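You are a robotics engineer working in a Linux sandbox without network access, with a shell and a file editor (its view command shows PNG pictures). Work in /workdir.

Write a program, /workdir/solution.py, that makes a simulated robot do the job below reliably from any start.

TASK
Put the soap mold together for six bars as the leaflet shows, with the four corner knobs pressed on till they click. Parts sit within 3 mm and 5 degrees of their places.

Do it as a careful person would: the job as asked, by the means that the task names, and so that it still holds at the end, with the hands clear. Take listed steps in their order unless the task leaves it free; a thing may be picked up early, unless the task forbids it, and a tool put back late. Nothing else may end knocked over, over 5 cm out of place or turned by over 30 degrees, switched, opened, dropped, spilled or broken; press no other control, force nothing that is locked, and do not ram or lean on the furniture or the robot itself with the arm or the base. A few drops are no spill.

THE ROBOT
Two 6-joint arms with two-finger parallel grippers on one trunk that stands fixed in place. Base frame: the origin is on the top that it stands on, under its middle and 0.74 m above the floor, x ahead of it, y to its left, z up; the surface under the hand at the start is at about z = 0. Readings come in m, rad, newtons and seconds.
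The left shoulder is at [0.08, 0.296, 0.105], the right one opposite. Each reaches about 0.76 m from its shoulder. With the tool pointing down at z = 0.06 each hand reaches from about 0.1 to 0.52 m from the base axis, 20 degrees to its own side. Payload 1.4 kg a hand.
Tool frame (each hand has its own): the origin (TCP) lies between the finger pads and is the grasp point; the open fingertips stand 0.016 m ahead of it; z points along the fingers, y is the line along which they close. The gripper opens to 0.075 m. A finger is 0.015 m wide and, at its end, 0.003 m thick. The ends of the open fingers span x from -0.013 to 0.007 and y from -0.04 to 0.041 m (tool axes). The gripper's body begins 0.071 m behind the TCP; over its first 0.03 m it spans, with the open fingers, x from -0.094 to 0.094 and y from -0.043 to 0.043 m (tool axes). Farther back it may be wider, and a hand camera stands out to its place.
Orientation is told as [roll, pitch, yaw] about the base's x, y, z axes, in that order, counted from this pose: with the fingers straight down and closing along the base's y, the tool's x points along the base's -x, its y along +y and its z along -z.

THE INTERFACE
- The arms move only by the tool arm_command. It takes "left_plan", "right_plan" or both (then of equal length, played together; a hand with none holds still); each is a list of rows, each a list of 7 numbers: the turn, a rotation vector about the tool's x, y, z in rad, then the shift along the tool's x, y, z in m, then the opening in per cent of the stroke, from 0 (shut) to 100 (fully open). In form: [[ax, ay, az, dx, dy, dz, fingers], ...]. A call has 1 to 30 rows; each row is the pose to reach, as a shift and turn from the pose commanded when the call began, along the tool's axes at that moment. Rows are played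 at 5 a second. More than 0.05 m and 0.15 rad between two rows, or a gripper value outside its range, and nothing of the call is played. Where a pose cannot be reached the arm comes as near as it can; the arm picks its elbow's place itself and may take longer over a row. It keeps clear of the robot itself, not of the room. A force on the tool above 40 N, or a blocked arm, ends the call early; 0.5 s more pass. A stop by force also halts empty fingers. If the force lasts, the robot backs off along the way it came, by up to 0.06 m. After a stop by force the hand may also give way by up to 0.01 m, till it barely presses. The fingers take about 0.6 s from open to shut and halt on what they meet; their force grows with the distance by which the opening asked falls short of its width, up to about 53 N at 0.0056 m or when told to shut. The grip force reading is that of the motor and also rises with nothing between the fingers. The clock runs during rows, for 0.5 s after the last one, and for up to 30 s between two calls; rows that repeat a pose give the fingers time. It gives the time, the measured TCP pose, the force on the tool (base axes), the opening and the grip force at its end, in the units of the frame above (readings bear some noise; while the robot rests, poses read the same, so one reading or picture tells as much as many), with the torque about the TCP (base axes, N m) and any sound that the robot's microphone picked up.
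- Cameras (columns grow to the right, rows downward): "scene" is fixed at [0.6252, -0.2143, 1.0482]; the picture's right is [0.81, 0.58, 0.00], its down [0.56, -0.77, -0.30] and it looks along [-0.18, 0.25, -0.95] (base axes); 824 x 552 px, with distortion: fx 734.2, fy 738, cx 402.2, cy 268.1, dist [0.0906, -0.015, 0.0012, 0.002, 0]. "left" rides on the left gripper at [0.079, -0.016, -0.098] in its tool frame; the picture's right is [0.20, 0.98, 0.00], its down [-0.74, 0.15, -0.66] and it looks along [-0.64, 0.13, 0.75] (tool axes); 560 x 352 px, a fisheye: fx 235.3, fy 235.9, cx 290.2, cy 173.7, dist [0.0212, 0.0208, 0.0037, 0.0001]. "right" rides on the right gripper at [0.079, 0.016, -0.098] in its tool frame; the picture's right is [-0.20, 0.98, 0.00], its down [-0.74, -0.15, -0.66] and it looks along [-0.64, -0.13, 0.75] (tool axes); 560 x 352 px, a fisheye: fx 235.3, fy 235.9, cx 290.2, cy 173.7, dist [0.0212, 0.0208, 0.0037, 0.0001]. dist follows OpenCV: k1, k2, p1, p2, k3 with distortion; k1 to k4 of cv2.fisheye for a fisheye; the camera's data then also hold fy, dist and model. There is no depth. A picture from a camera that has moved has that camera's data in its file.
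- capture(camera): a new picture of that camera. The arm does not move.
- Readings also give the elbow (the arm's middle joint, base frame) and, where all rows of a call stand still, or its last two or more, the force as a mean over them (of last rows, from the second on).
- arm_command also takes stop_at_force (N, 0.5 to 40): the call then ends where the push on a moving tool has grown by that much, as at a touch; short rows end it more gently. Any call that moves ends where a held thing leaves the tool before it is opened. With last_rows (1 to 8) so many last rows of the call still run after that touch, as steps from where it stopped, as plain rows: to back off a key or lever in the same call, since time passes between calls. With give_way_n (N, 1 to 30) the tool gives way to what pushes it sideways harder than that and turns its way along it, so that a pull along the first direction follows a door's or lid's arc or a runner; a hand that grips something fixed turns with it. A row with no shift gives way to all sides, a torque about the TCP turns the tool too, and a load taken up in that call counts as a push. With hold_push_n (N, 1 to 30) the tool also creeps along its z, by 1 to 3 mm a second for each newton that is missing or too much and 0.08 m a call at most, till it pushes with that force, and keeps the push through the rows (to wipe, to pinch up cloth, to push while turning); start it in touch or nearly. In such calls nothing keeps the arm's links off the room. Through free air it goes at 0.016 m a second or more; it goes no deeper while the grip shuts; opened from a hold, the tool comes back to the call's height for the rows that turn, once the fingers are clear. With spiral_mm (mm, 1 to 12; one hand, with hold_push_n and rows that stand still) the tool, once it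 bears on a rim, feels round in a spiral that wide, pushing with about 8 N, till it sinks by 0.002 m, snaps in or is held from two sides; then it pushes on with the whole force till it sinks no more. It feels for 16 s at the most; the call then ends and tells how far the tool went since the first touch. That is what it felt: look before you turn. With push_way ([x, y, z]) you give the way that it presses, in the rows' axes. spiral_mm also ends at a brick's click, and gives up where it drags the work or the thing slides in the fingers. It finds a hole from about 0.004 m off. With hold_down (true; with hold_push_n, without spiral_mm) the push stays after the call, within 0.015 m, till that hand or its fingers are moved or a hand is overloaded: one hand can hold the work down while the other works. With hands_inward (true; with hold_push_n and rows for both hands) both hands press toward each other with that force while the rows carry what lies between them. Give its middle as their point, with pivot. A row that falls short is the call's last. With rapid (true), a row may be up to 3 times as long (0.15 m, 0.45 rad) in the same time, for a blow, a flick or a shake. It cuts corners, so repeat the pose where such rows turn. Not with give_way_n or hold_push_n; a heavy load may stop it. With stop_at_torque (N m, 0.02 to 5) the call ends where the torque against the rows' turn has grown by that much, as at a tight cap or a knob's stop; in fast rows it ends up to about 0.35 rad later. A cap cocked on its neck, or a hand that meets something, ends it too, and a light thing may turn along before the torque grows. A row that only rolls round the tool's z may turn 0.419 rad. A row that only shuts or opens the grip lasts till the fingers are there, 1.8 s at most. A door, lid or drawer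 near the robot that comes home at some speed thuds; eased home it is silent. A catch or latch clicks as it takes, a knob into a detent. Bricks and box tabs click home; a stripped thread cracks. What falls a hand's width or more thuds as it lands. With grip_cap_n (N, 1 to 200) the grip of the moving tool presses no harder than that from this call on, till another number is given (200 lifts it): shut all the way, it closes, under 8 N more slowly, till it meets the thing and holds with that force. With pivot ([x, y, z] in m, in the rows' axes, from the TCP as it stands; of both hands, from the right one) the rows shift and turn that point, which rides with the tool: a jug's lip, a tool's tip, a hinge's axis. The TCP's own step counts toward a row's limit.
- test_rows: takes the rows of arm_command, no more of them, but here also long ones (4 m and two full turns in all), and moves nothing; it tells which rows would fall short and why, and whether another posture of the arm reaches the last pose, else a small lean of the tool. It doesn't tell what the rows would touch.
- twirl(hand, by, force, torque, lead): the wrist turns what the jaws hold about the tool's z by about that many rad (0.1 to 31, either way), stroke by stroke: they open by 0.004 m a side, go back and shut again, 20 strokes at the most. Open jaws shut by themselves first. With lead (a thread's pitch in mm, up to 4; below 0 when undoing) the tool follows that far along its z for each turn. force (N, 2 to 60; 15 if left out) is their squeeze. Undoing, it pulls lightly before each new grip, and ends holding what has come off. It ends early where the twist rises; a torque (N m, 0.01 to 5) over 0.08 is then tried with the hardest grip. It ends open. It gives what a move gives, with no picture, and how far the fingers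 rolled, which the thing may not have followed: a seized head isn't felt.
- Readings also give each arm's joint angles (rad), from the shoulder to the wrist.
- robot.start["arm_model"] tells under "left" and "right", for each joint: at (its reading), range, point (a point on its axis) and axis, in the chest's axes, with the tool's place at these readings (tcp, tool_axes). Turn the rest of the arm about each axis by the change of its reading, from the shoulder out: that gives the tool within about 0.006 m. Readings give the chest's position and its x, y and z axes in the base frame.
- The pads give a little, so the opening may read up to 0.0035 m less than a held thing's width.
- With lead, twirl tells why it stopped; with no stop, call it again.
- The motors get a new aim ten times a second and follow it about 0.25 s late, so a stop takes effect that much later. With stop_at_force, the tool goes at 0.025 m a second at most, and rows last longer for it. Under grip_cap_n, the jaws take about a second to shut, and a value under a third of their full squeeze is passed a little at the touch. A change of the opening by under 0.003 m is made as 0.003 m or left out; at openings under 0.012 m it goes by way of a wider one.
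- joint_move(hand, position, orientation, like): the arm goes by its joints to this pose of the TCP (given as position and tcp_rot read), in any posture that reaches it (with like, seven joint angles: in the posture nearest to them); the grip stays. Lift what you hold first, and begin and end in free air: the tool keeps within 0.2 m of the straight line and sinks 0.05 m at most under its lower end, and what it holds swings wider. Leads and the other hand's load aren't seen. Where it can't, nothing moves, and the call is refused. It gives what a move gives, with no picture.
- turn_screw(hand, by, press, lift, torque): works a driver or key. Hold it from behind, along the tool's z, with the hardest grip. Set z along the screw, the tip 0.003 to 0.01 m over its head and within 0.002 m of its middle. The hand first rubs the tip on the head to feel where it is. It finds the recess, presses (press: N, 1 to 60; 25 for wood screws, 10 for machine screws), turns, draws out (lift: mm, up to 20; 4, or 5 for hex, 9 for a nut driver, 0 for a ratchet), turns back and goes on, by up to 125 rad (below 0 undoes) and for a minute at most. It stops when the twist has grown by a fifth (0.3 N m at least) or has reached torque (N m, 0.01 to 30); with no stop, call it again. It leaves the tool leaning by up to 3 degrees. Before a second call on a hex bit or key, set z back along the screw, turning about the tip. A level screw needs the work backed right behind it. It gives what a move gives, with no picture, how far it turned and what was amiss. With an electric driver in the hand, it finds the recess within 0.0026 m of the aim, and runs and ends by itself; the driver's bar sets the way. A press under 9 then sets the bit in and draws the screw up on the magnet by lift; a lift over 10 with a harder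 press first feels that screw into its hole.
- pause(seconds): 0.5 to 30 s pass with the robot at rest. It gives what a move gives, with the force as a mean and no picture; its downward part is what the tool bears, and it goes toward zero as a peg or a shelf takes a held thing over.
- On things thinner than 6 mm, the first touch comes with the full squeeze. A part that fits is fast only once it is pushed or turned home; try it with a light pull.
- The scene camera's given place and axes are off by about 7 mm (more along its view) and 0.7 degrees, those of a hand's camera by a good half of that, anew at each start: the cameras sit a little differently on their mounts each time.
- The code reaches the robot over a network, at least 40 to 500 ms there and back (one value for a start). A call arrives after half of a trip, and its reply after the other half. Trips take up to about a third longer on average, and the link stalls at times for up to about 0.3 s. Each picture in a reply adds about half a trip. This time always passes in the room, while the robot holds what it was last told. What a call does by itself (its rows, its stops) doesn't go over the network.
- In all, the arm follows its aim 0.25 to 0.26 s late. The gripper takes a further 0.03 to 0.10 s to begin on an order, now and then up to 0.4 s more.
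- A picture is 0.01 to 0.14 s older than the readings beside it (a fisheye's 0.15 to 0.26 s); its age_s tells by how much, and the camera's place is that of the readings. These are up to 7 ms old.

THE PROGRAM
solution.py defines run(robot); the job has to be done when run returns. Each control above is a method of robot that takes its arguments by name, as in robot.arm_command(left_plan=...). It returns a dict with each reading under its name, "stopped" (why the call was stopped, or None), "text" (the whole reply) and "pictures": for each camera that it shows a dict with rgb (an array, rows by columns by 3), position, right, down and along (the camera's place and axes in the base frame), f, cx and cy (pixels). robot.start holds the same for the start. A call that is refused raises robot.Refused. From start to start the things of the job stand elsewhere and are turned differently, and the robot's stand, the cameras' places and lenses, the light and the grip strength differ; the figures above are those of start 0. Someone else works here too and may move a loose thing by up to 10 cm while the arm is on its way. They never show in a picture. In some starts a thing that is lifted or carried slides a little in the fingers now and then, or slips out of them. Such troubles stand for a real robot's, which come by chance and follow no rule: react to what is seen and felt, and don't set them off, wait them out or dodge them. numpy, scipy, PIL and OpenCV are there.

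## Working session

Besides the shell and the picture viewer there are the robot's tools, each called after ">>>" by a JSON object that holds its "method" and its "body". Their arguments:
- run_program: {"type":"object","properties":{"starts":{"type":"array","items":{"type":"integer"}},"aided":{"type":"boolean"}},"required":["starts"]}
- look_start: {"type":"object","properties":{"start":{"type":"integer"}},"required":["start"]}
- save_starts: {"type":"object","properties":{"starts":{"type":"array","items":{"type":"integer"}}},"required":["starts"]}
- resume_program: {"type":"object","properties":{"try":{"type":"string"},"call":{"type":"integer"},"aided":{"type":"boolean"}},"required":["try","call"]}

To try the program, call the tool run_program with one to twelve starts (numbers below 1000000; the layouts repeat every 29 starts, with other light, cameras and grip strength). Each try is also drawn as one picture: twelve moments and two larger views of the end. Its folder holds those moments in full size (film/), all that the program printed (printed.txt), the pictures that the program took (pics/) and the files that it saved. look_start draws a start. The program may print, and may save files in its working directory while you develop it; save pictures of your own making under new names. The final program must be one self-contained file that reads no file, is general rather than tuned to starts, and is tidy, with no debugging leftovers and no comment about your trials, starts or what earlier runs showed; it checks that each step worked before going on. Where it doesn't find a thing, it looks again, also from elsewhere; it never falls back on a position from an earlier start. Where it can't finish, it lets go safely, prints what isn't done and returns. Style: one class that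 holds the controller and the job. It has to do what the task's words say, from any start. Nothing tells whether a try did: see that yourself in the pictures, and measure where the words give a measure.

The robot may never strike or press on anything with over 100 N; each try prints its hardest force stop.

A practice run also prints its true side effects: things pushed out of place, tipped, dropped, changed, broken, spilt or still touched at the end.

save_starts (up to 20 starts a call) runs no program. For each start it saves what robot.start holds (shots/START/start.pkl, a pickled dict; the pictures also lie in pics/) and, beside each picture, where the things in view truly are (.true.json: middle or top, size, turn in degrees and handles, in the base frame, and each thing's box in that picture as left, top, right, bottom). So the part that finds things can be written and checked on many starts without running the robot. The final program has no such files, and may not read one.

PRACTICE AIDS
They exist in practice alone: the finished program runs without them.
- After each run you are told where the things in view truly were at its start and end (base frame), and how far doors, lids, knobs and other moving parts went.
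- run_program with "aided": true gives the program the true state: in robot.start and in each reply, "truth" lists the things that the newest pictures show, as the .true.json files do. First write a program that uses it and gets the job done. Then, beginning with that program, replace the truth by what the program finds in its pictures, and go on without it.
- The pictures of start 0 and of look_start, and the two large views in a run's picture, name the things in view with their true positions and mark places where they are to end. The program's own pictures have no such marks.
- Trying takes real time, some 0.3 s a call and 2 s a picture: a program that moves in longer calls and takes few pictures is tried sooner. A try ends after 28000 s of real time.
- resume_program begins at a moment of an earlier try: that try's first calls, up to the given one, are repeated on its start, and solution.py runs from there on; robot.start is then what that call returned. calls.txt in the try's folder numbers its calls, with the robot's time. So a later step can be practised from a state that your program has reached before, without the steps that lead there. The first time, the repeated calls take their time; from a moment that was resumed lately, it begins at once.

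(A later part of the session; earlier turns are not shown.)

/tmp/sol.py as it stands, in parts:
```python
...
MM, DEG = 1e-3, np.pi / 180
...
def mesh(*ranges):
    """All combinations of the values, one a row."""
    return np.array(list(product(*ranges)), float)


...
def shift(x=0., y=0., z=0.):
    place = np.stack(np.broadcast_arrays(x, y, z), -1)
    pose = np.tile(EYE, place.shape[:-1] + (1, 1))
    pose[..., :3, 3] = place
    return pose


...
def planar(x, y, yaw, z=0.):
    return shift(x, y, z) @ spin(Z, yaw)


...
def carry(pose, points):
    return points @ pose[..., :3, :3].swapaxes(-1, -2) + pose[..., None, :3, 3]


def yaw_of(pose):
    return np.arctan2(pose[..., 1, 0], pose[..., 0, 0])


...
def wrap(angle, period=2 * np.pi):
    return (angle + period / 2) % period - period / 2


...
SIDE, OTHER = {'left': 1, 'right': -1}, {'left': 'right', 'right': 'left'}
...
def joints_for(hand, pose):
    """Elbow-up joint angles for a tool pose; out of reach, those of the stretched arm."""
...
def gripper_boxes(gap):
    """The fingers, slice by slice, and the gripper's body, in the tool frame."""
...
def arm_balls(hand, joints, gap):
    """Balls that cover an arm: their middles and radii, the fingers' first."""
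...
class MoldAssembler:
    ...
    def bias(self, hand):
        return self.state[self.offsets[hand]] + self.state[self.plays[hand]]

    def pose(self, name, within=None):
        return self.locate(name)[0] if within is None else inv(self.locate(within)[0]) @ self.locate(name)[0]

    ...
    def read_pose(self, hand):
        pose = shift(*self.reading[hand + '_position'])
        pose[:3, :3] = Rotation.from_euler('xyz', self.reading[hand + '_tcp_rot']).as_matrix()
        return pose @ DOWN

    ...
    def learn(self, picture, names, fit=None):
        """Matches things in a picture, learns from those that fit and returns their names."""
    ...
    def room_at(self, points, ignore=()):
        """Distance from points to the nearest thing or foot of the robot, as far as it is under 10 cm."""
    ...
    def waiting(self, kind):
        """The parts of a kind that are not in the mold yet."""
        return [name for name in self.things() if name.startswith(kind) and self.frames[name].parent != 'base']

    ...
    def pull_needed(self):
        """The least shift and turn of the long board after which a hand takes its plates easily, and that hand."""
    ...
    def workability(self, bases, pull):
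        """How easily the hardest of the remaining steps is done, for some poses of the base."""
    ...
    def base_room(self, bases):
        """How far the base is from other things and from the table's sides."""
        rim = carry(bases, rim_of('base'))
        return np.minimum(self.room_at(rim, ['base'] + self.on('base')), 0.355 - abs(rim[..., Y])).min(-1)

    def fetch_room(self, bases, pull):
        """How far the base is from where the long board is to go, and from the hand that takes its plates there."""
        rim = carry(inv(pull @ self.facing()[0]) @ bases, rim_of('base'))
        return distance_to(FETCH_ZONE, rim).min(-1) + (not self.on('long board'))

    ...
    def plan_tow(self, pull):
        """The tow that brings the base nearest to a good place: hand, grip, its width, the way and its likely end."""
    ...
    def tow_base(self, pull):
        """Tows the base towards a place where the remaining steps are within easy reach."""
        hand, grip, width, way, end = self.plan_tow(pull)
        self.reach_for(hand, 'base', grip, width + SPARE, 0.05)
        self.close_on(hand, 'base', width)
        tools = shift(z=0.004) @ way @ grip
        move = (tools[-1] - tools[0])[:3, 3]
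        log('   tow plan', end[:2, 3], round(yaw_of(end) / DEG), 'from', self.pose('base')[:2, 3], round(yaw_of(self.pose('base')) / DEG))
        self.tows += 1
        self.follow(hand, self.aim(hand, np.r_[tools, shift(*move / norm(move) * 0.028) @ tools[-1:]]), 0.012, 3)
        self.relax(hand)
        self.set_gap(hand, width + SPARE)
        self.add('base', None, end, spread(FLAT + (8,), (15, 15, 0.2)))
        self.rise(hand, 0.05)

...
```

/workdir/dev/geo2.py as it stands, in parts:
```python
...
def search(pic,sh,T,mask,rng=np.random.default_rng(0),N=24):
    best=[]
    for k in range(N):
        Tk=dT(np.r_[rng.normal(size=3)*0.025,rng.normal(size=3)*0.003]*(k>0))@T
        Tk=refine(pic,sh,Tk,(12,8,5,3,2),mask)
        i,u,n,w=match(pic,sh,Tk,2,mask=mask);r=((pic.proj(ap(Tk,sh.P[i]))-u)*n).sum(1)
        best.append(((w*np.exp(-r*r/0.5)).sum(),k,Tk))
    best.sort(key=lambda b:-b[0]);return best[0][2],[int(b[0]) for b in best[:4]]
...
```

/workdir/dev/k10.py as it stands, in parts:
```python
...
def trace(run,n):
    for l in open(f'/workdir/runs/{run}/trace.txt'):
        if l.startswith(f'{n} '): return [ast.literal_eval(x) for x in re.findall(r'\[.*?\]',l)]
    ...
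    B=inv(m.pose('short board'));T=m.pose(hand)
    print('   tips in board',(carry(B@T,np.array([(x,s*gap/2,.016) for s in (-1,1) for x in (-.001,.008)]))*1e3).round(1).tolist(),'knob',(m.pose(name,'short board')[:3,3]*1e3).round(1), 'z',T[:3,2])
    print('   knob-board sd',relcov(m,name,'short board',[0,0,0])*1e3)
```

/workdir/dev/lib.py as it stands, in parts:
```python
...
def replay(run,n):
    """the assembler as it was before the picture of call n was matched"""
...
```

```bash
cd /workdir && sed -n 270,286p runs/032_start332/log.txt | cut -c1-170; grep -E "^3(1[3-9]|2[0-3]) " runs/032_start332/trace.txt; sed -n 318,333p runs/032_start332/log.txt | cut -c1-170; grep -E "^3(6[7-9]|7[0-7]) " runs/032_start332/trace.txt; echo; sed -n 268,290p runs/032_start338/log.txt | cut -c1-200;  grep -E "^3(1[5-9]|2[0-7]) " runs/032_start338/trace.txt; ls runs/032_start338/m* runs/032_start332/m*
```

```text
  #309 t=615 scene: long_board=0.83/400
  #309 t=615 scene: short_board=0.84/434
  #309 t=615 scene: leaflet=0.87/140
   at base [ 0.42  -0.177] 145 | long board [0.753 0.09 ] 2 | short board [0.228 0.092] -1 knobs 4
> fit_knob #309 t=615 []
> inspect #309 t=615 ['knob 1']
  #311 t=624 right camera: long_board=0.83/45 short_board=0.73/396
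     rests 0/8:-1 88/15:15 88/15:-4 88/15:-0 88/15:1 88/15:-5 88/15:14 32/15:0
  #311 t=624 right camera: knob_1=0.71/113
   knob plan knob 1 0 None [0.093 0.08  0.015] [ 0.984 -0.163 -0.066]
  #313 t=634 right camera: knob_1=0.80/78 short_board=0.78/294
> reach_for #313 t=634 ['right', 'knob 1', 0.046, 0.05]
  #315 t=636 right camera: knob_1=0.77/80 short_board=0.79/289
  #317 t=638 right camera: knob_1=0.77/86
     reach miss [0.5 0.8 5. ]
!! mishap the right hand does not get at the knob 1
    self.reach_for(hand, part, grip, gap, height)    r = f(self, *a, **k)
314 635.9 right [0.1073, 0.0756, 0.0801] [0.066, 0.616, -0.089] [-1.1, -2.1, 0.1] 0.0462
316 637.8 right [0.1018, 0.0763, 0.0621] [0.065, 0.615, -0.086] [0.5, -0.1, 0.6] 0.0462
318 639.9 right [0.0941, 0.0789, 0.0403] [0.059, 0.613, -0.096] [-0.2, -1.2, 0.5] 0.0462
319 641.0 right [0.0935, 0.079, 0.0395] [0.056, 0.618, -0.098] [-1.8, -2.2, 4.5] 0.046
320 642.1 right [0.0935, 0.0795, 0.0393] [0.058, 0.616, -0.096] [1.1, -1.5, 5.9] 0.046
321 643.2 right [0.0933, 0.0797, 0.0394] [0.061, 0.618, -0.094] [0.7, -0.7, 7.6] 0.046
  #363 t=714 scene: short_board=0.83/435
  #363 t=714 scene: leaflet=0.88/139
   at base [ 0.421 -0.177] 145 | long board [0.754 0.09 ] 2 | short board [0.228 0.092] -1 knobs 3
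> fit_knob #363 t=714 []
> inspect #363 t=714 ['knob 1']
  #365 t=723 right camera: long_board=0.84/48 short_board=0.72/398
     rests 0/8:-3 88/15:18 88/15:-5 88/15:-5 88/15:2 88/15:-5 88/15:17 32/15:2
  #365 t=723 right camera: knob_1=0.72/111
   knob plan knob 1 0 None [0.095 0.08  0.015] [ 0.969 -0.246  0.003]
  #367 t=732 right camera: knob_1=0.63/104 short_board=0.75/278
> reach_for #367 t=732 ['right', 'knob 1', 0.046, 0.05]
  #369 t=734 right camera: knob_1=0.67/105 short_board=0.77/278
  #371 t=736 right camera: knob_1=0.67/116
     reach miss [ 1.8  0.8 12.4]
!! mishap the right hand does not get at the knob 1
    self.reach_for(hand, part, grip, gap, height)    r = f(self, *a, **k)
368 734.1 right [0.109, 0.0665, 0.0776] [0.243, 0.705, -0.058] [0.0, -1.9, 0.2] 0.0464
370 736.1 right [0.1038, 0.0716, 0.059] [0.241, 0.714, -0.046] [0.1, -0.5, 0.8] 0.0464
372 738.1 right [0.0983, 0.0762, 0.0463] [0.246, 0.719, -0.035] [-0.6, -4.5, 5.5] 0.0462
373 739.4 right [0.098, 0.0785, 0.0467] [0.258, 0.728, -0.028] [0.4, -4.9, 8.4] 0.0462
374 740.6 right [0.0978, 0.0786, 0.0467] [0.26, 0.728, -0.026] [2.1, -4.7, 10.4] 0.0462
375 741.7 right [0.097, 0.0792, 0.046] [0.272, 0.723, -0.019] [5.0, -1.4, 9.8] 0.0462

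  #304 t=588 right camera: base=0.82/345 long_wall_0=0.89/212 long_wall_1=0.75/78 long_divider_2=0.88/154 short_wall_0=0.94/51 short_wall_1=0.82/45 cross_divider_2=0.94/89
   aligned [ 0.1  0.5 -0.1 -0.2  0.3 52.8]
   down 0 [-0.2  0.3  0.1  0.  -0.2 41.6]
   down 0 [-0.3  0.2  0.2  0.4 -0.3 31.1]
   down 0 [-0.3  0.2  0.2  0.3 -0.3 21.1]
   down 0 [-0.3  0.1  0.3  0.6  0.3 11. ]
   down 0 [-0.3  0.1  0.2  0.1  0.5  0.9]
  #315 t=604 right camera: cross_divider_3=0.86/88 base=0.82/402 long_wall_0=0.89/247 long_wall_1=0.79/62 long_divider_2=0.89/147 short_wall_0=0.89/52 short_wall_1=0.86/42 cross_divider_2=0.93/86
   end cross divider 3 [-0.1 -0.   0.2 -0.   0.   0.6]
> survey #315 t=604 []
  #317 t=610 scene: base=0.87/280 long_wall_0=0.92/75 long_wall_1=0.86/70 long_divider_2=0.79/76 short_wall_0=0.89/44 short_wall_1=0.70/47 cross_divider_2=0.93/57 cross_divider_3=0.93/55
  #317 t=610 scene: long_board=0.84/267
  #317 t=610 scene: short_board=0.83/329
  #317 t=610 scene: leaflet=0.71/181
   at base [ 0.424 -0.16 ] 141 | long board [0.624 0.087] -2 | short board [0.227 0.09 ] -1 knobs 4
> push_board #317 t=610 ['left']
   push left [15.007 49.999] 0.1782825127879261 to [0.799 0.093] 2 home [0.799 0.094] 0
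  #319 t=618 left camera: long_board=0.72/336
   #322 arm_command stopped in row 14 (left hand): the force on the tool passed its limit at 40 N (the readings are from after the stop); the commanded pose is now the measured one []
!! mishap the left arm was stopped: stopped in row 14 (left hand): the force on the tool passed its limit at 40 N (the readings are from after the stop); the commanded pose is now the measured one
    ~~~~~~~~~~~^^^^^^^^^^^^^^^^^^^^^^^^^^^^^^^^^^^^^^^^^^^^^^^^^^^^^^^^^^    ~~~~~~~~~^^^^^^^^^^^^^^^^^^^^^^^^^^^^^^^^^^^^^^^^^
> withdraw #324 t=625 ['left']
> withdraw #333 t=636 ['right']
316 610.2 right [0.2551, -0.2984, 0.3599] [0.001, -0.943, 0.009] [-0.7, -0.9, -3.7] 0.02
318 617.9 left [0.4894, 0.1055, 0.0617] [0.03, -0.22, -0.056] [-1.5, 1.4, -0.4] 0.0751
320 620.1 left [0.4881, 0.1006, 0.0286] [0.035, -0.22, -0.065] [-6.2, 3.3, -1.1] 0.0751
321 621.4 left [0.4905, 0.0997, 0.0177] [0.035, -0.218, -0.065] [-2.1, 1.0, -0.2] 0.0751
322 624.8 left [0.5553, 0.0898, 0.0139] [0.085, -0.518, -0.066] [0.2, 0.4, -0.8] 0.0751
325 626.4 left [0.5554, 0.0898, 0.0137] [0.087, -0.518, -0.066] [0.3, 0.1, -0.7] 0.0751
327 628.8 left [0.5574, 0.0888, 0.0578] [0.084, -0.527, -0.065] [-0.4, 0.2, -0.5] 0.0751
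runs/032_start332/m322_scene.jpg
runs/032_start332/m323_right.jpg
runs/032_start332/m376_scene.jpg
runs/032_start332/m377_right.jpg
runs/032_start338/m323_scene.jpg
runs/032_start338/m324_left.jpg
```

View /workdir/runs/032_start332/m377_right.jpg

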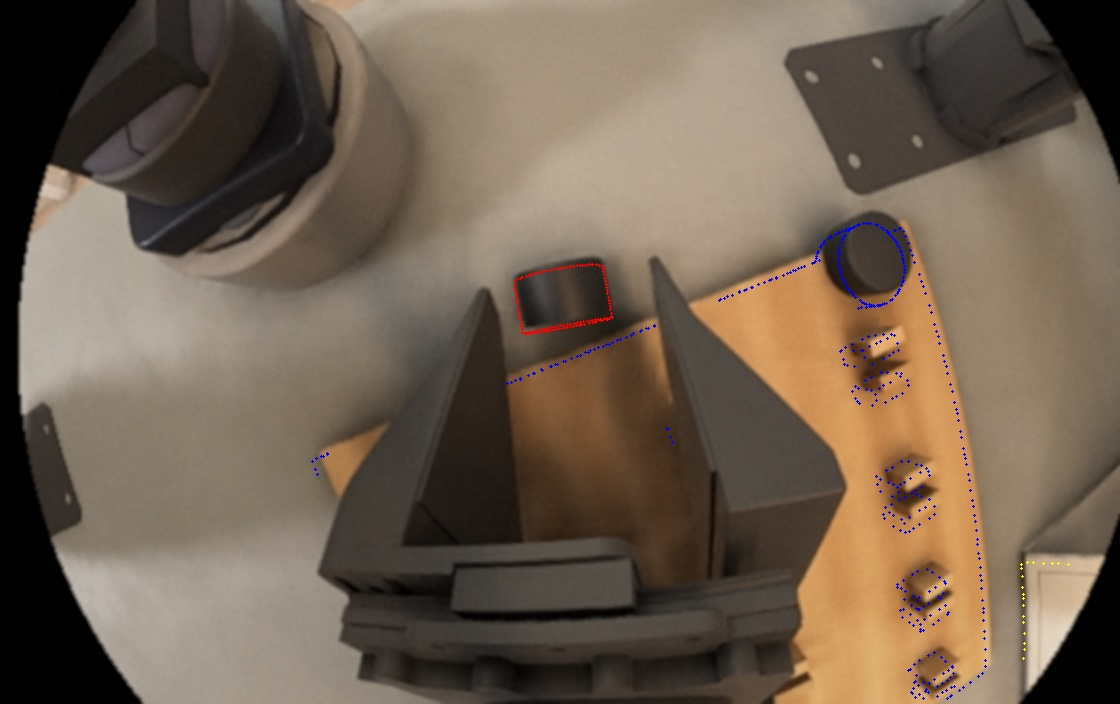

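View /workdir/runs/032_start338/m324_left.jpg

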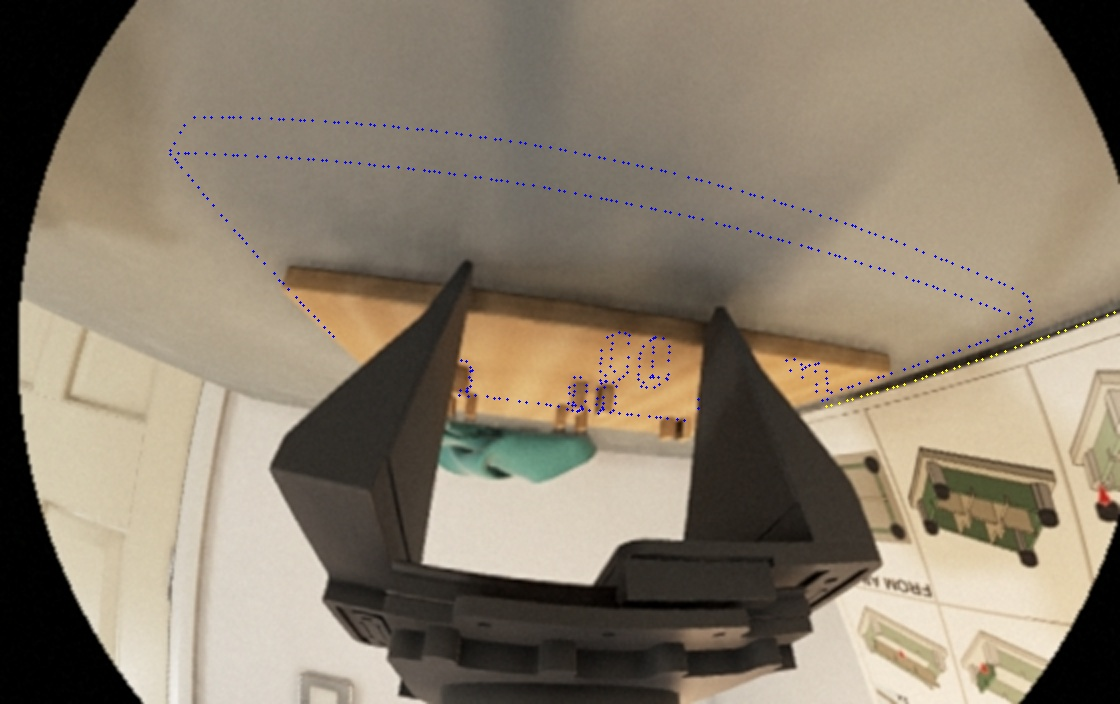

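```bash
cd /workdir && diff -r src /tmp/src_032 && echo "src = 032"
```

```text
src = 032
```

```bash
cd /workdir/dev && cat > k14.py <<'EOF'
from lib import *
import re,ast
def trace(run,n):
    for l in open(f'/workdir/runs/{run}/trace.txt'):
        if l.startswith(f'{n} '): return [ast.literal_eval(x) for x in re.findall(r'\[.*?\]',l)]
for run,npic,ncon,hand,gap in (('032_start332',317,320,'right',.046),('032_start332',371,373,'right',.046),('032_start338',319,321,'left',.075),('032_start338',319,322,'left',.075)):
    m,pic,names=replay(run,npic); m.learn(pic,names); name=names[0]
    p,r,f=trace(run,ncon)
    m.reading=dict(m.reading);m.reading[hand+'_position']=p;m.reading[hand+'_tcp_rot']=r
    m.joints[hand]=joints_for(hand,m.read_pose(hand))
    j=m.joints[hand]+m.bias(hand)
    mid,rad=arm_balls(hand,j,gap)
    room=np.minimum(m.room_at(mid,[name]),mid[:,2])-rad
    print(run,npic,names,'room',(room[:27]*1e3).round(1))
    B=inv(m.pose('short board' if 'knob' in name else name));T=m.pose(hand)
    print('   tips in board',(carry(B@T,np.array([(x,s*gap/2,.016) for s in (-1,1) for x in (-.0075,.0075)]))*1e3).round(1).tolist(), 'z',T[:3,2])
    if 'knob' in name:
        print('   knob',(m.pose(name,'short board')[:3,3]*1e3).round(1),'in hand',(m.pose(name,hand)[:3,3]*1e3).round(1),m.pose(name,hand)[:3,2])
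        edge=np.c_[np.full(241,-.115),np.linspace(-.12,.12,241),np.full(241,.01)]
        E=carry(inv(T)@inv(B),edge)
        for s in (-1,1):
            for yy in (0,.003,.006): print('     board edge in tool at y',s*(gap/2+yy),(E[abs(E[:,1]-s*(gap/2+yy)).argmin()]*1e3).round(1))
EOF
export OMP_NUM_THREADS=1 OPENBLAS_NUM_THREADS=1; python3 k14.py; grep -h "push left\|push right" ../runs/03[12]*/log.txt | cut -c1-60 | sort | uniq -c | sort -rn | head -30
```

```text
032_start332 317 ['knob 1'] room [ 15.2  20.7  16.9  24.5  17.5  26.6  20.6  31.7  25.7  40.   10.8  20.7  13.5  20.2  17.6  25.    9.   27.7  11.9  27.2  25.1  12.6  53.8  40.   96.5 107.3  57.5]
   tips in board [[-132.8, -37.3, 14.9], [-145.2, -35.5, 23.1], [-125.8, 8.1, 15.0], [-138.2, 10.0, 23.3]] z [-0.543  0.094 -0.835]
   knob [-133.8  -14.4   14.9] in hand [-3.8 -0.5 18.5] [-0.87  -0.004 -0.493]
     board edge in tool at y -0.023 [-25.2 -23.   10.1]
     board edge in tool at y -0.026 [-25.6 -25.9   9.9]
     board edge in tool at y -0.028999999999999998 [-25.9 -28.9   9.6]
     board edge in tool at y 0.023 [-19.5  22.5  14.1]
     board edge in tool at y 0.026 [-19.   26.5  14.4]
     board edge in tool at y 0.028999999999999998 [-18.6  29.4  14.7]
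032_start332 371 ['knob 1'] room [ 18.4  25.9  18.7  26.3  18.6  28.1  19.2  32.2  20.7  37.6  17.7  26.8  22.7  28.6  20.7  33.6  13.8  30.9  16.5  33.4  14.6  13.3  48.3  44.  101.3 110.9  45.3]
   tips in board [[-132.3, -35.5, 19.3], [-143.7, -34.4, 29.0], [-122.4, 9.0, 25.7], [-133.8, 10.1, 35.4]] z [-0.612  0.255 -0.749]
   knob [-133.1  -14.3   14.7] in hand [-8.3 -3.4 25.1] [-0.77   0.021 -0.637]
     board edge in tool at y -0.023 [-26.8 -23.   11.7]
     board edge in tool at y -0.026 [-27.  -25.9  11. ]
     board edge in tool at y -0.028999999999999998 [-27.2 -28.8  10.2]
     board edge in tool at y 0.023 [-23.2  23.4  23.5]
     board edge in tool at y 0.026 [-23.   26.3  24.2]
     board edge in tool at y 0.028999999999999998 [-22.8  29.2  24.9]
032_start338 319 ['long board'] room [  6.4   3.8  14.8  12.7  27.1  23.8  40.3  35.1  57.7  51.    6.1   3.5  14.5  12.4  26.8  23.5  40.   34.8  57.4  50.6  93.1  92.9  79.6  79.4  75.8  97.  116.2]
   tips in board [[-120.8, -43.5, 8.0], [-135.3, -43.6, 4.1], [-120.8, 31.5, 7.9], [-135.3, 31.4, 4.0]] z [ 0.259 -0.012 -0.966]
032_start338 319 ['long board'] room [  7.5   2.1  14.6  10.3  27.3  20.3  41.4  30.7  59.6  45.7   9.3   3.9  16.4  12.1  29.2  22.2  43.4  32.7  61.8  48.  101.3 102.4  73.5  74.6  40.1  70.8 112. ]
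   tips in board [[-51.9, -51.4, 10.1], [-64.6, -51.6, 2.1], [-54.0, 23.5, 12.0], [-66.7, 23.3, 3.9]] z [ 0.535  0.016 -0.845]
      1    push left [29.995 49.995] 0.13981834821902164 to [0.799 0
      1    push left [29.866 44.865] 0.173406755282932 to [0.757 0.0
      1    push left [15.135 45.162] 0.16754008071830043 to [0.772 0
      1    push left [15.13  40.138] 0.16131003432653093 to [0.753 0
      1    push left [15.025 50.026] 0.21687367468816035 to [0.75 0.
      1    push left [15.014 50.055] 0.16948636356355487 to [0.773 0
      1    push left [15.007 49.999] 0.1782825127879261 to [0.799 0.
      1    push left [14.987 35.016] 0.2236291230170531 to [0.732 0.
      1    push left [14.982 44.973] 0.20563376862424645 to [0.763 0
      1    push left [14.981 44.991] 0.17843820470135854 to [0.78  0
      1    push left [14.976 39.978] 0.28146314117462157 to [0.751 0
      1    push left [14.9   44.912] 0.2069989619744538 to [0.779 0.
      1    push left [14.891 44.89 ] 0.16787447010388892 to [0.749 0
      1    push left [14.868 49.88 ] 0.21561066700850465 to [0.777 0
      1    push left [14.859 44.867] 0.14538120991948175 to [0.754 0
      1    push left [14.831 44.832] 0.1755895493135539 to [0.787 0.
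      1    push left [10.122 45.129] 0.25852227461189936 to [0.767 0
      1    push left [10.047 40.046] 0.19276226051257064 to [0.75  0
      1    push left [10.04  39.916] 0.25767522676140775 to [0.762 0
      1    push left [10.032 40.027] 0.14975595396024347 to [0.755 0
      1    push left [10.006 39.999] 0.21842605829261388 to [0.76 0.
```

```bash
cd /workdir/dev && cat >> k14.py <<'EOF'
        P=[]
        for lo,hi in gripper_boxes(gap): P.append(mesh(*[np.linspace(a,b,n) for a,b,n in zip(lo,hi,(12,5,4))]))
        for k,p in enumerate(P):
            w=carry(T,p);r=np.minimum(m.room_at(w,[name]),w[:,2]);i=r.argmin()
            if r[i]<0.008: print('     box',k,(p[i]*1e3).round(0),round(r[i]*1e3,1),'board',(carry(B,w[i:i+1])[0]*1e3).round(0))
        print('     others',[(n,m.pose(n,'short board')[:3,3].round(3)) for n in m.waiting('knob')])
EOF
export OMP_NUM_THREADS=1 OPENBLAS_NUM_THREADS=1; python3 k14.py | grep -E "box|others|^0"
```

```text
032_start332 317 ['knob 1'] room [ 15.2  20.7  16.9  24.5  17.5  26.6  20.6  31.7  25.7  40.   10.8  20.7  13.5  20.2  17.6  25.    9.   27.7  11.9  27.2  25.1  12.6  53.8  40.   96.5 107.3  57.5]
     box 7 [-36.  36. -18.] 3.7 board [-82.  14.  28.]
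     box 9 [-48.  29. -30.] 7.1 board [-66.   5.  31.]
     box 12 [-94.  45. -60.] 6.8 board [-10.  13.  31.]
     others [('knob 0', array([ 0.025, -0.058,  0.016])), ('knob 1', array([-0.134, -0.014,  0.015])), ('knob 2', array([-0.109,  0.088,  0.016])), ('knob 3', array([ 0.093, -0.155,  0.016]))]
032_start332 371 ['knob 1'] room [ 18.4  25.9  18.7  26.3  18.6  28.1  19.2  32.2  20.7  37.6  17.7  26.8  22.7  28.6  20.7  33.6  13.8  30.9  16.5  33.4  14.6  13.3  48.3  44.  101.3 110.9  45.3]
     box 12 [-94. -45. -60.] 7.1 board [-25. -82.  17.]
     others [('knob 0', array([ 0.025, -0.058,  0.016])), ('knob 1', array([-0.133, -0.014,  0.015])), ('knob 2', array([-0.108,  0.088,  0.016]))]
032_start338 319 ['long board'] room [  6.4   3.8  14.8  12.7  27.1  23.8  40.3  35.1  57.7  51.    6.1   3.5  14.5  12.4  26.8  23.5  40.   34.8  57.4  50.6  93.1  92.9  79.6  79.4  75.8  97.  116.2]
032_start338 319 ['long board'] room [  7.5   2.1  14.6  10.3  27.3  20.3  41.4  30.7  59.6  45.7   9.3   3.9  16.4  12.1  29.2  22.2  43.4  32.7  61.8  48.  101.3 102.4  73.5  74.6  40.1  70.8 112. ]
```

View /workdir/runs/032_start332/m376_scene.jpg

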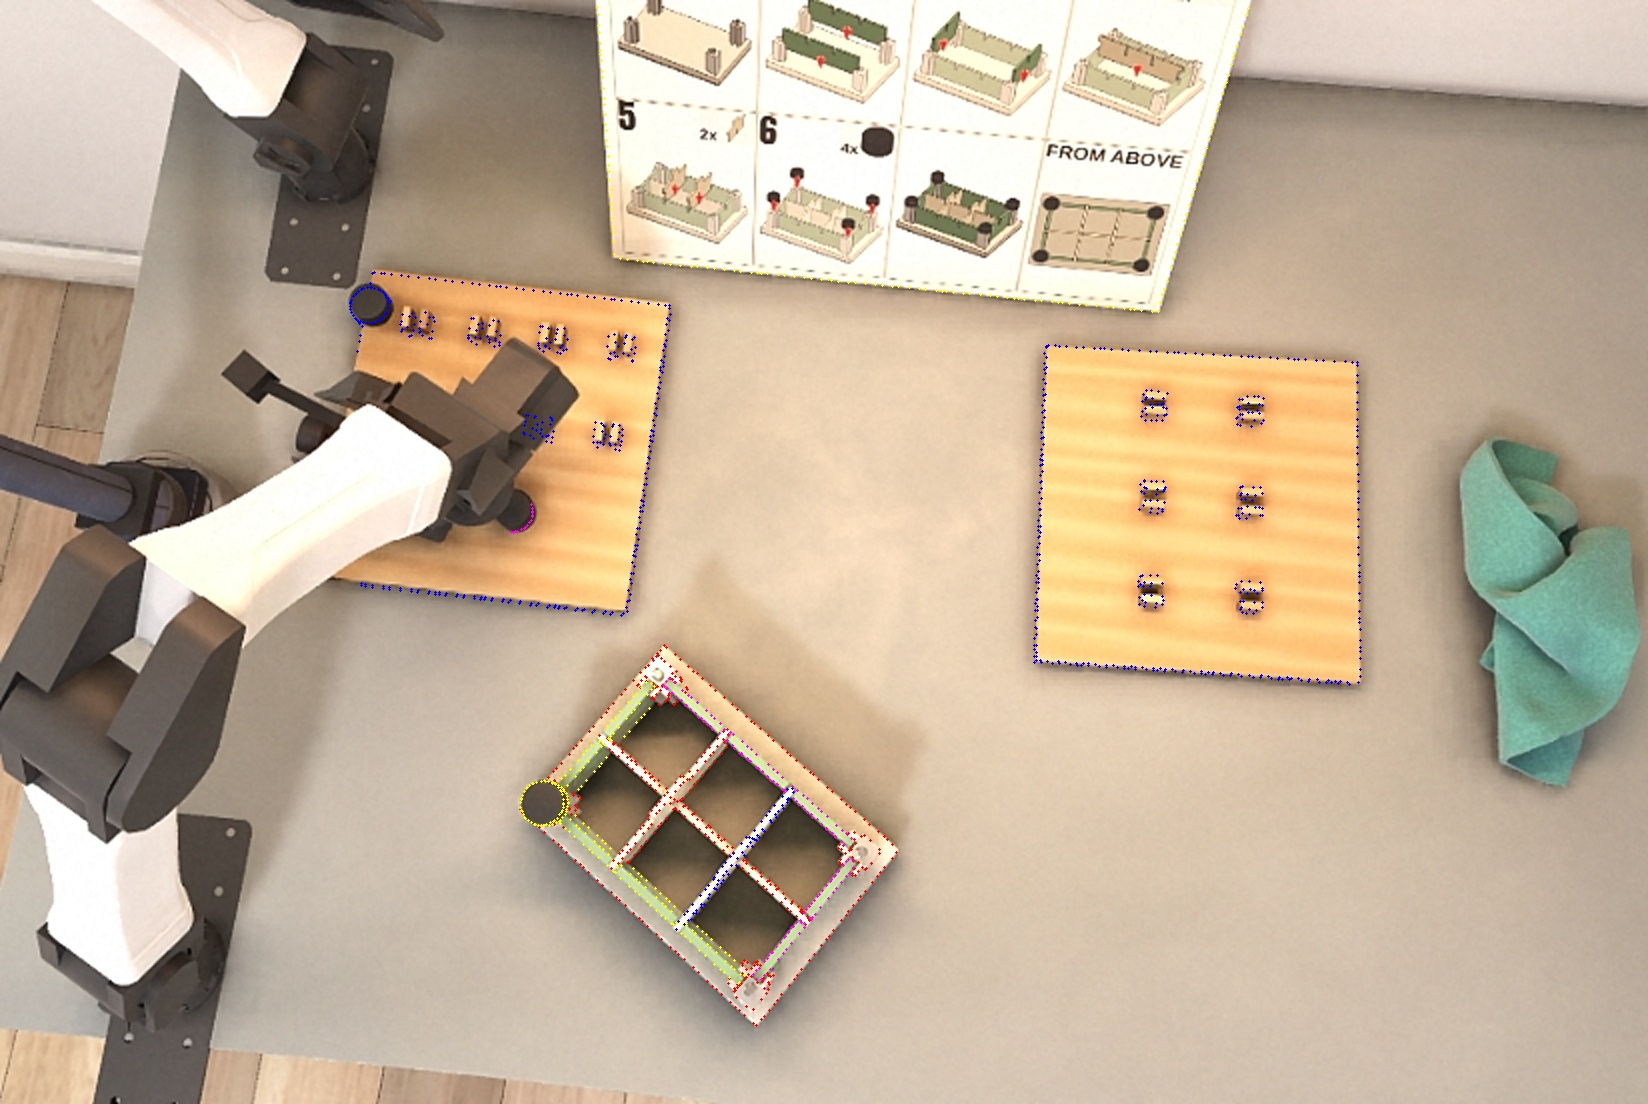

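```bash
cd /workdir/dev && cat > k15.py <<'EOF'
from lib import *
log=lambda *a:None
for d in sorted(glob.glob('/workdir/runs/03[12]*')):
    run=os.path.basename(d)
    L=open(d+'/log.txt').read()
    if 'tow plan' not in L: continue
    import re
    n=int(re.search(r"> reach_for #\d+ t=\d+ \['\w+', 'base'.*\n  #(\d+)",L).group(1))
    m,pic,names=replay(run,n)
    for hh in SIDE: m.joints[hh]=m.homes[hh]
    pull,_=m.pull_needed();t=time.time()
    hand,grip,width,leads,end=m.plan_tow(pull)
    base=m.pose('base');post=grip[:3,3]*[1,1,0]
    share=np.arange(1,9)/8
    G=carry(leads,post[None])[:,0];dy=wrap(yaw_of(end)-yaw_of(base))
    rooms=[m.base_room(planar(G[:,0],G[:,1],yaw_of(base)+share*(dy+v))@shift(*-post)).min() for v in (-.35,0,.35)]
    print(run,base[:2,3].round(3),round(yaw_of(base)/DEG),'->',end[:2,3].round(3),round(yaw_of(end)/DEG),hand,'post',post[:2].round(2),'room',(np.array(rooms)*1e3).round(),'work',m.workability(end[None],pull).round(2),'fetch',m.fetch_room(end[None],pull).round(3),round(time.time()-t,1),flush=True)
EOF
export OMP_NUM_THREADS=1 OPENBLAS_NUM_THREADS=1; python3 k15.py > /tmp/tow_old.txt; cat /tmp/tow_old.txt
```

```text
031_start290 [ 0.544 -0.005] 85 -> [ 0.452 -0.186] 111 right post [-0.09  0.05] room [45. 39. 17.] work [0.33] fetch [0.034] 3.0
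031_start292 [0.32  0.213] -1 -> [0.328 0.18 ] 10 left post [-0.09  0.05] room [35. 62. 20.] work [0.33] fetch [0.074] 3.2
031_start293 [0.486 0.033] 7 -> [ 0.449 -0.173] -26 right post [ 0.09 -0.05] room [30. 23.  5.] work [0.22] fetch [0.048] 3.5
031_start295 [0.505 0.052] 20 -> [ 0.476 -0.145] -41 right post [ 0.09 -0.05] room [32. 28. 14.] work [-0.04] fetch [-0.002] 3.3
031_start299 [0.486 0.01 ] 68 -> [ 0.433 -0.164] 119 right post [0.09 0.05] room [28. 29. 31.] work [0.41] fetch [0.046] 3.0
031_start301 [0.451 0.07 ] 101 -> [ 0.452 -0.18 ] 100 right post [-0.09  0.05] room [29. 21. -2.] work [0.17] fetch [0.042] 3.5
031_start302 [ 0.474 -0.008] 120 -> [ 0.438 -0.209] 113 right post [-0.09  0.05] room [21. 14.  4.] work [0.34] fetch [0.048] 2.9
031_start303 [0.48 0.01] 74 -> [ 0.43  -0.205] 89 right post [0.09 0.05] room [ 8. 22. 18.] work [-0.04] fetch [0.04] 2.9
031_start304 [0.508 0.006] 93 -> [ 0.425 -0.19 ] 98 right post [-0.09  0.05] room [21. 33.  6.] work [0.23] fetch [0.075] 2.9
031_start306 [0.511 0.075] 178 -> [ 0.43  -0.129] 117 left post [-0.09  0.05] room [-1. -2. -2.] work [0.4] fetch [-0.002] 3.6
032_start322 [0.478 0.023] 7 -> [ 0.441 -0.183] -26 right post [ 0.09 -0.05] room [29. 22.  4.] work [0.26] fetch [0.048] 3.3
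032_start326 [0.5   0.023] 176 -> [ 0.455 -0.184] 124 right post [-0.09  0.05] room [17. 16.  9.] work [0.31] fetch [0.053] 3.1
032_start331 [ 0.48  -0.006] 120 -> [ 0.443 -0.207] 113 right post [-0.09  0.05] room [23. 15.  4.] work [0.32] fetch [0.05] 2.6
032_start332 [0.486 0.   ] 74 -> [ 0.471 -0.18 ] 116 right post [0.09 0.05] room [21. 17. 14.] work [0.27] fetch [0.019] 2.8
032_start336 [0.503 0.063] 90 -> [ 0.466 -0.198] 112 right post [-0.09  0.05] room [32. 25. -2.] work [0.25] fetch [0.05] 3.1
032_start337 [0.506 0.042] 69 -> [ 0.435 -0.199] 101 right post [-0.09  0.05] room [18. 34.  6.] work [0.23] fetch [0.076] 2.7
032_start338 [0.506 0.085] 170 -> [ 0.441 -0.131] 117 left post [-0.09  0.05] room [17. -2. -2.] work [0.36] fetch [-0.002] 3.2
032_start340 [0.491 0.063] 58 -> [ 0.44  -0.182] 103 right post [0.09 0.05] room [14. 23. 21.] work [0.28] fetch [0.031] 3.1
032_start342 [0.483 0.101] 167 -> [ 0.465 -0.176] 145 right post [-0.09  0.05] room [18. 17. 17.] work [0.14] fetch [0.026] 3.5
032_start343 [0.489 0.055] 165 -> [ 0.43  -0.196] 138 right post [-0.09  0.05] room [16. 17. 14.] work [0.37] fetch [0.069] 3.2
032_start344 [0.429 0.215] 89 -> [0.383 0.19 ] 110 left post [0.09 0.05] room [29. 32.  0.] work [0.4] fetch [0.038] 3.5
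```

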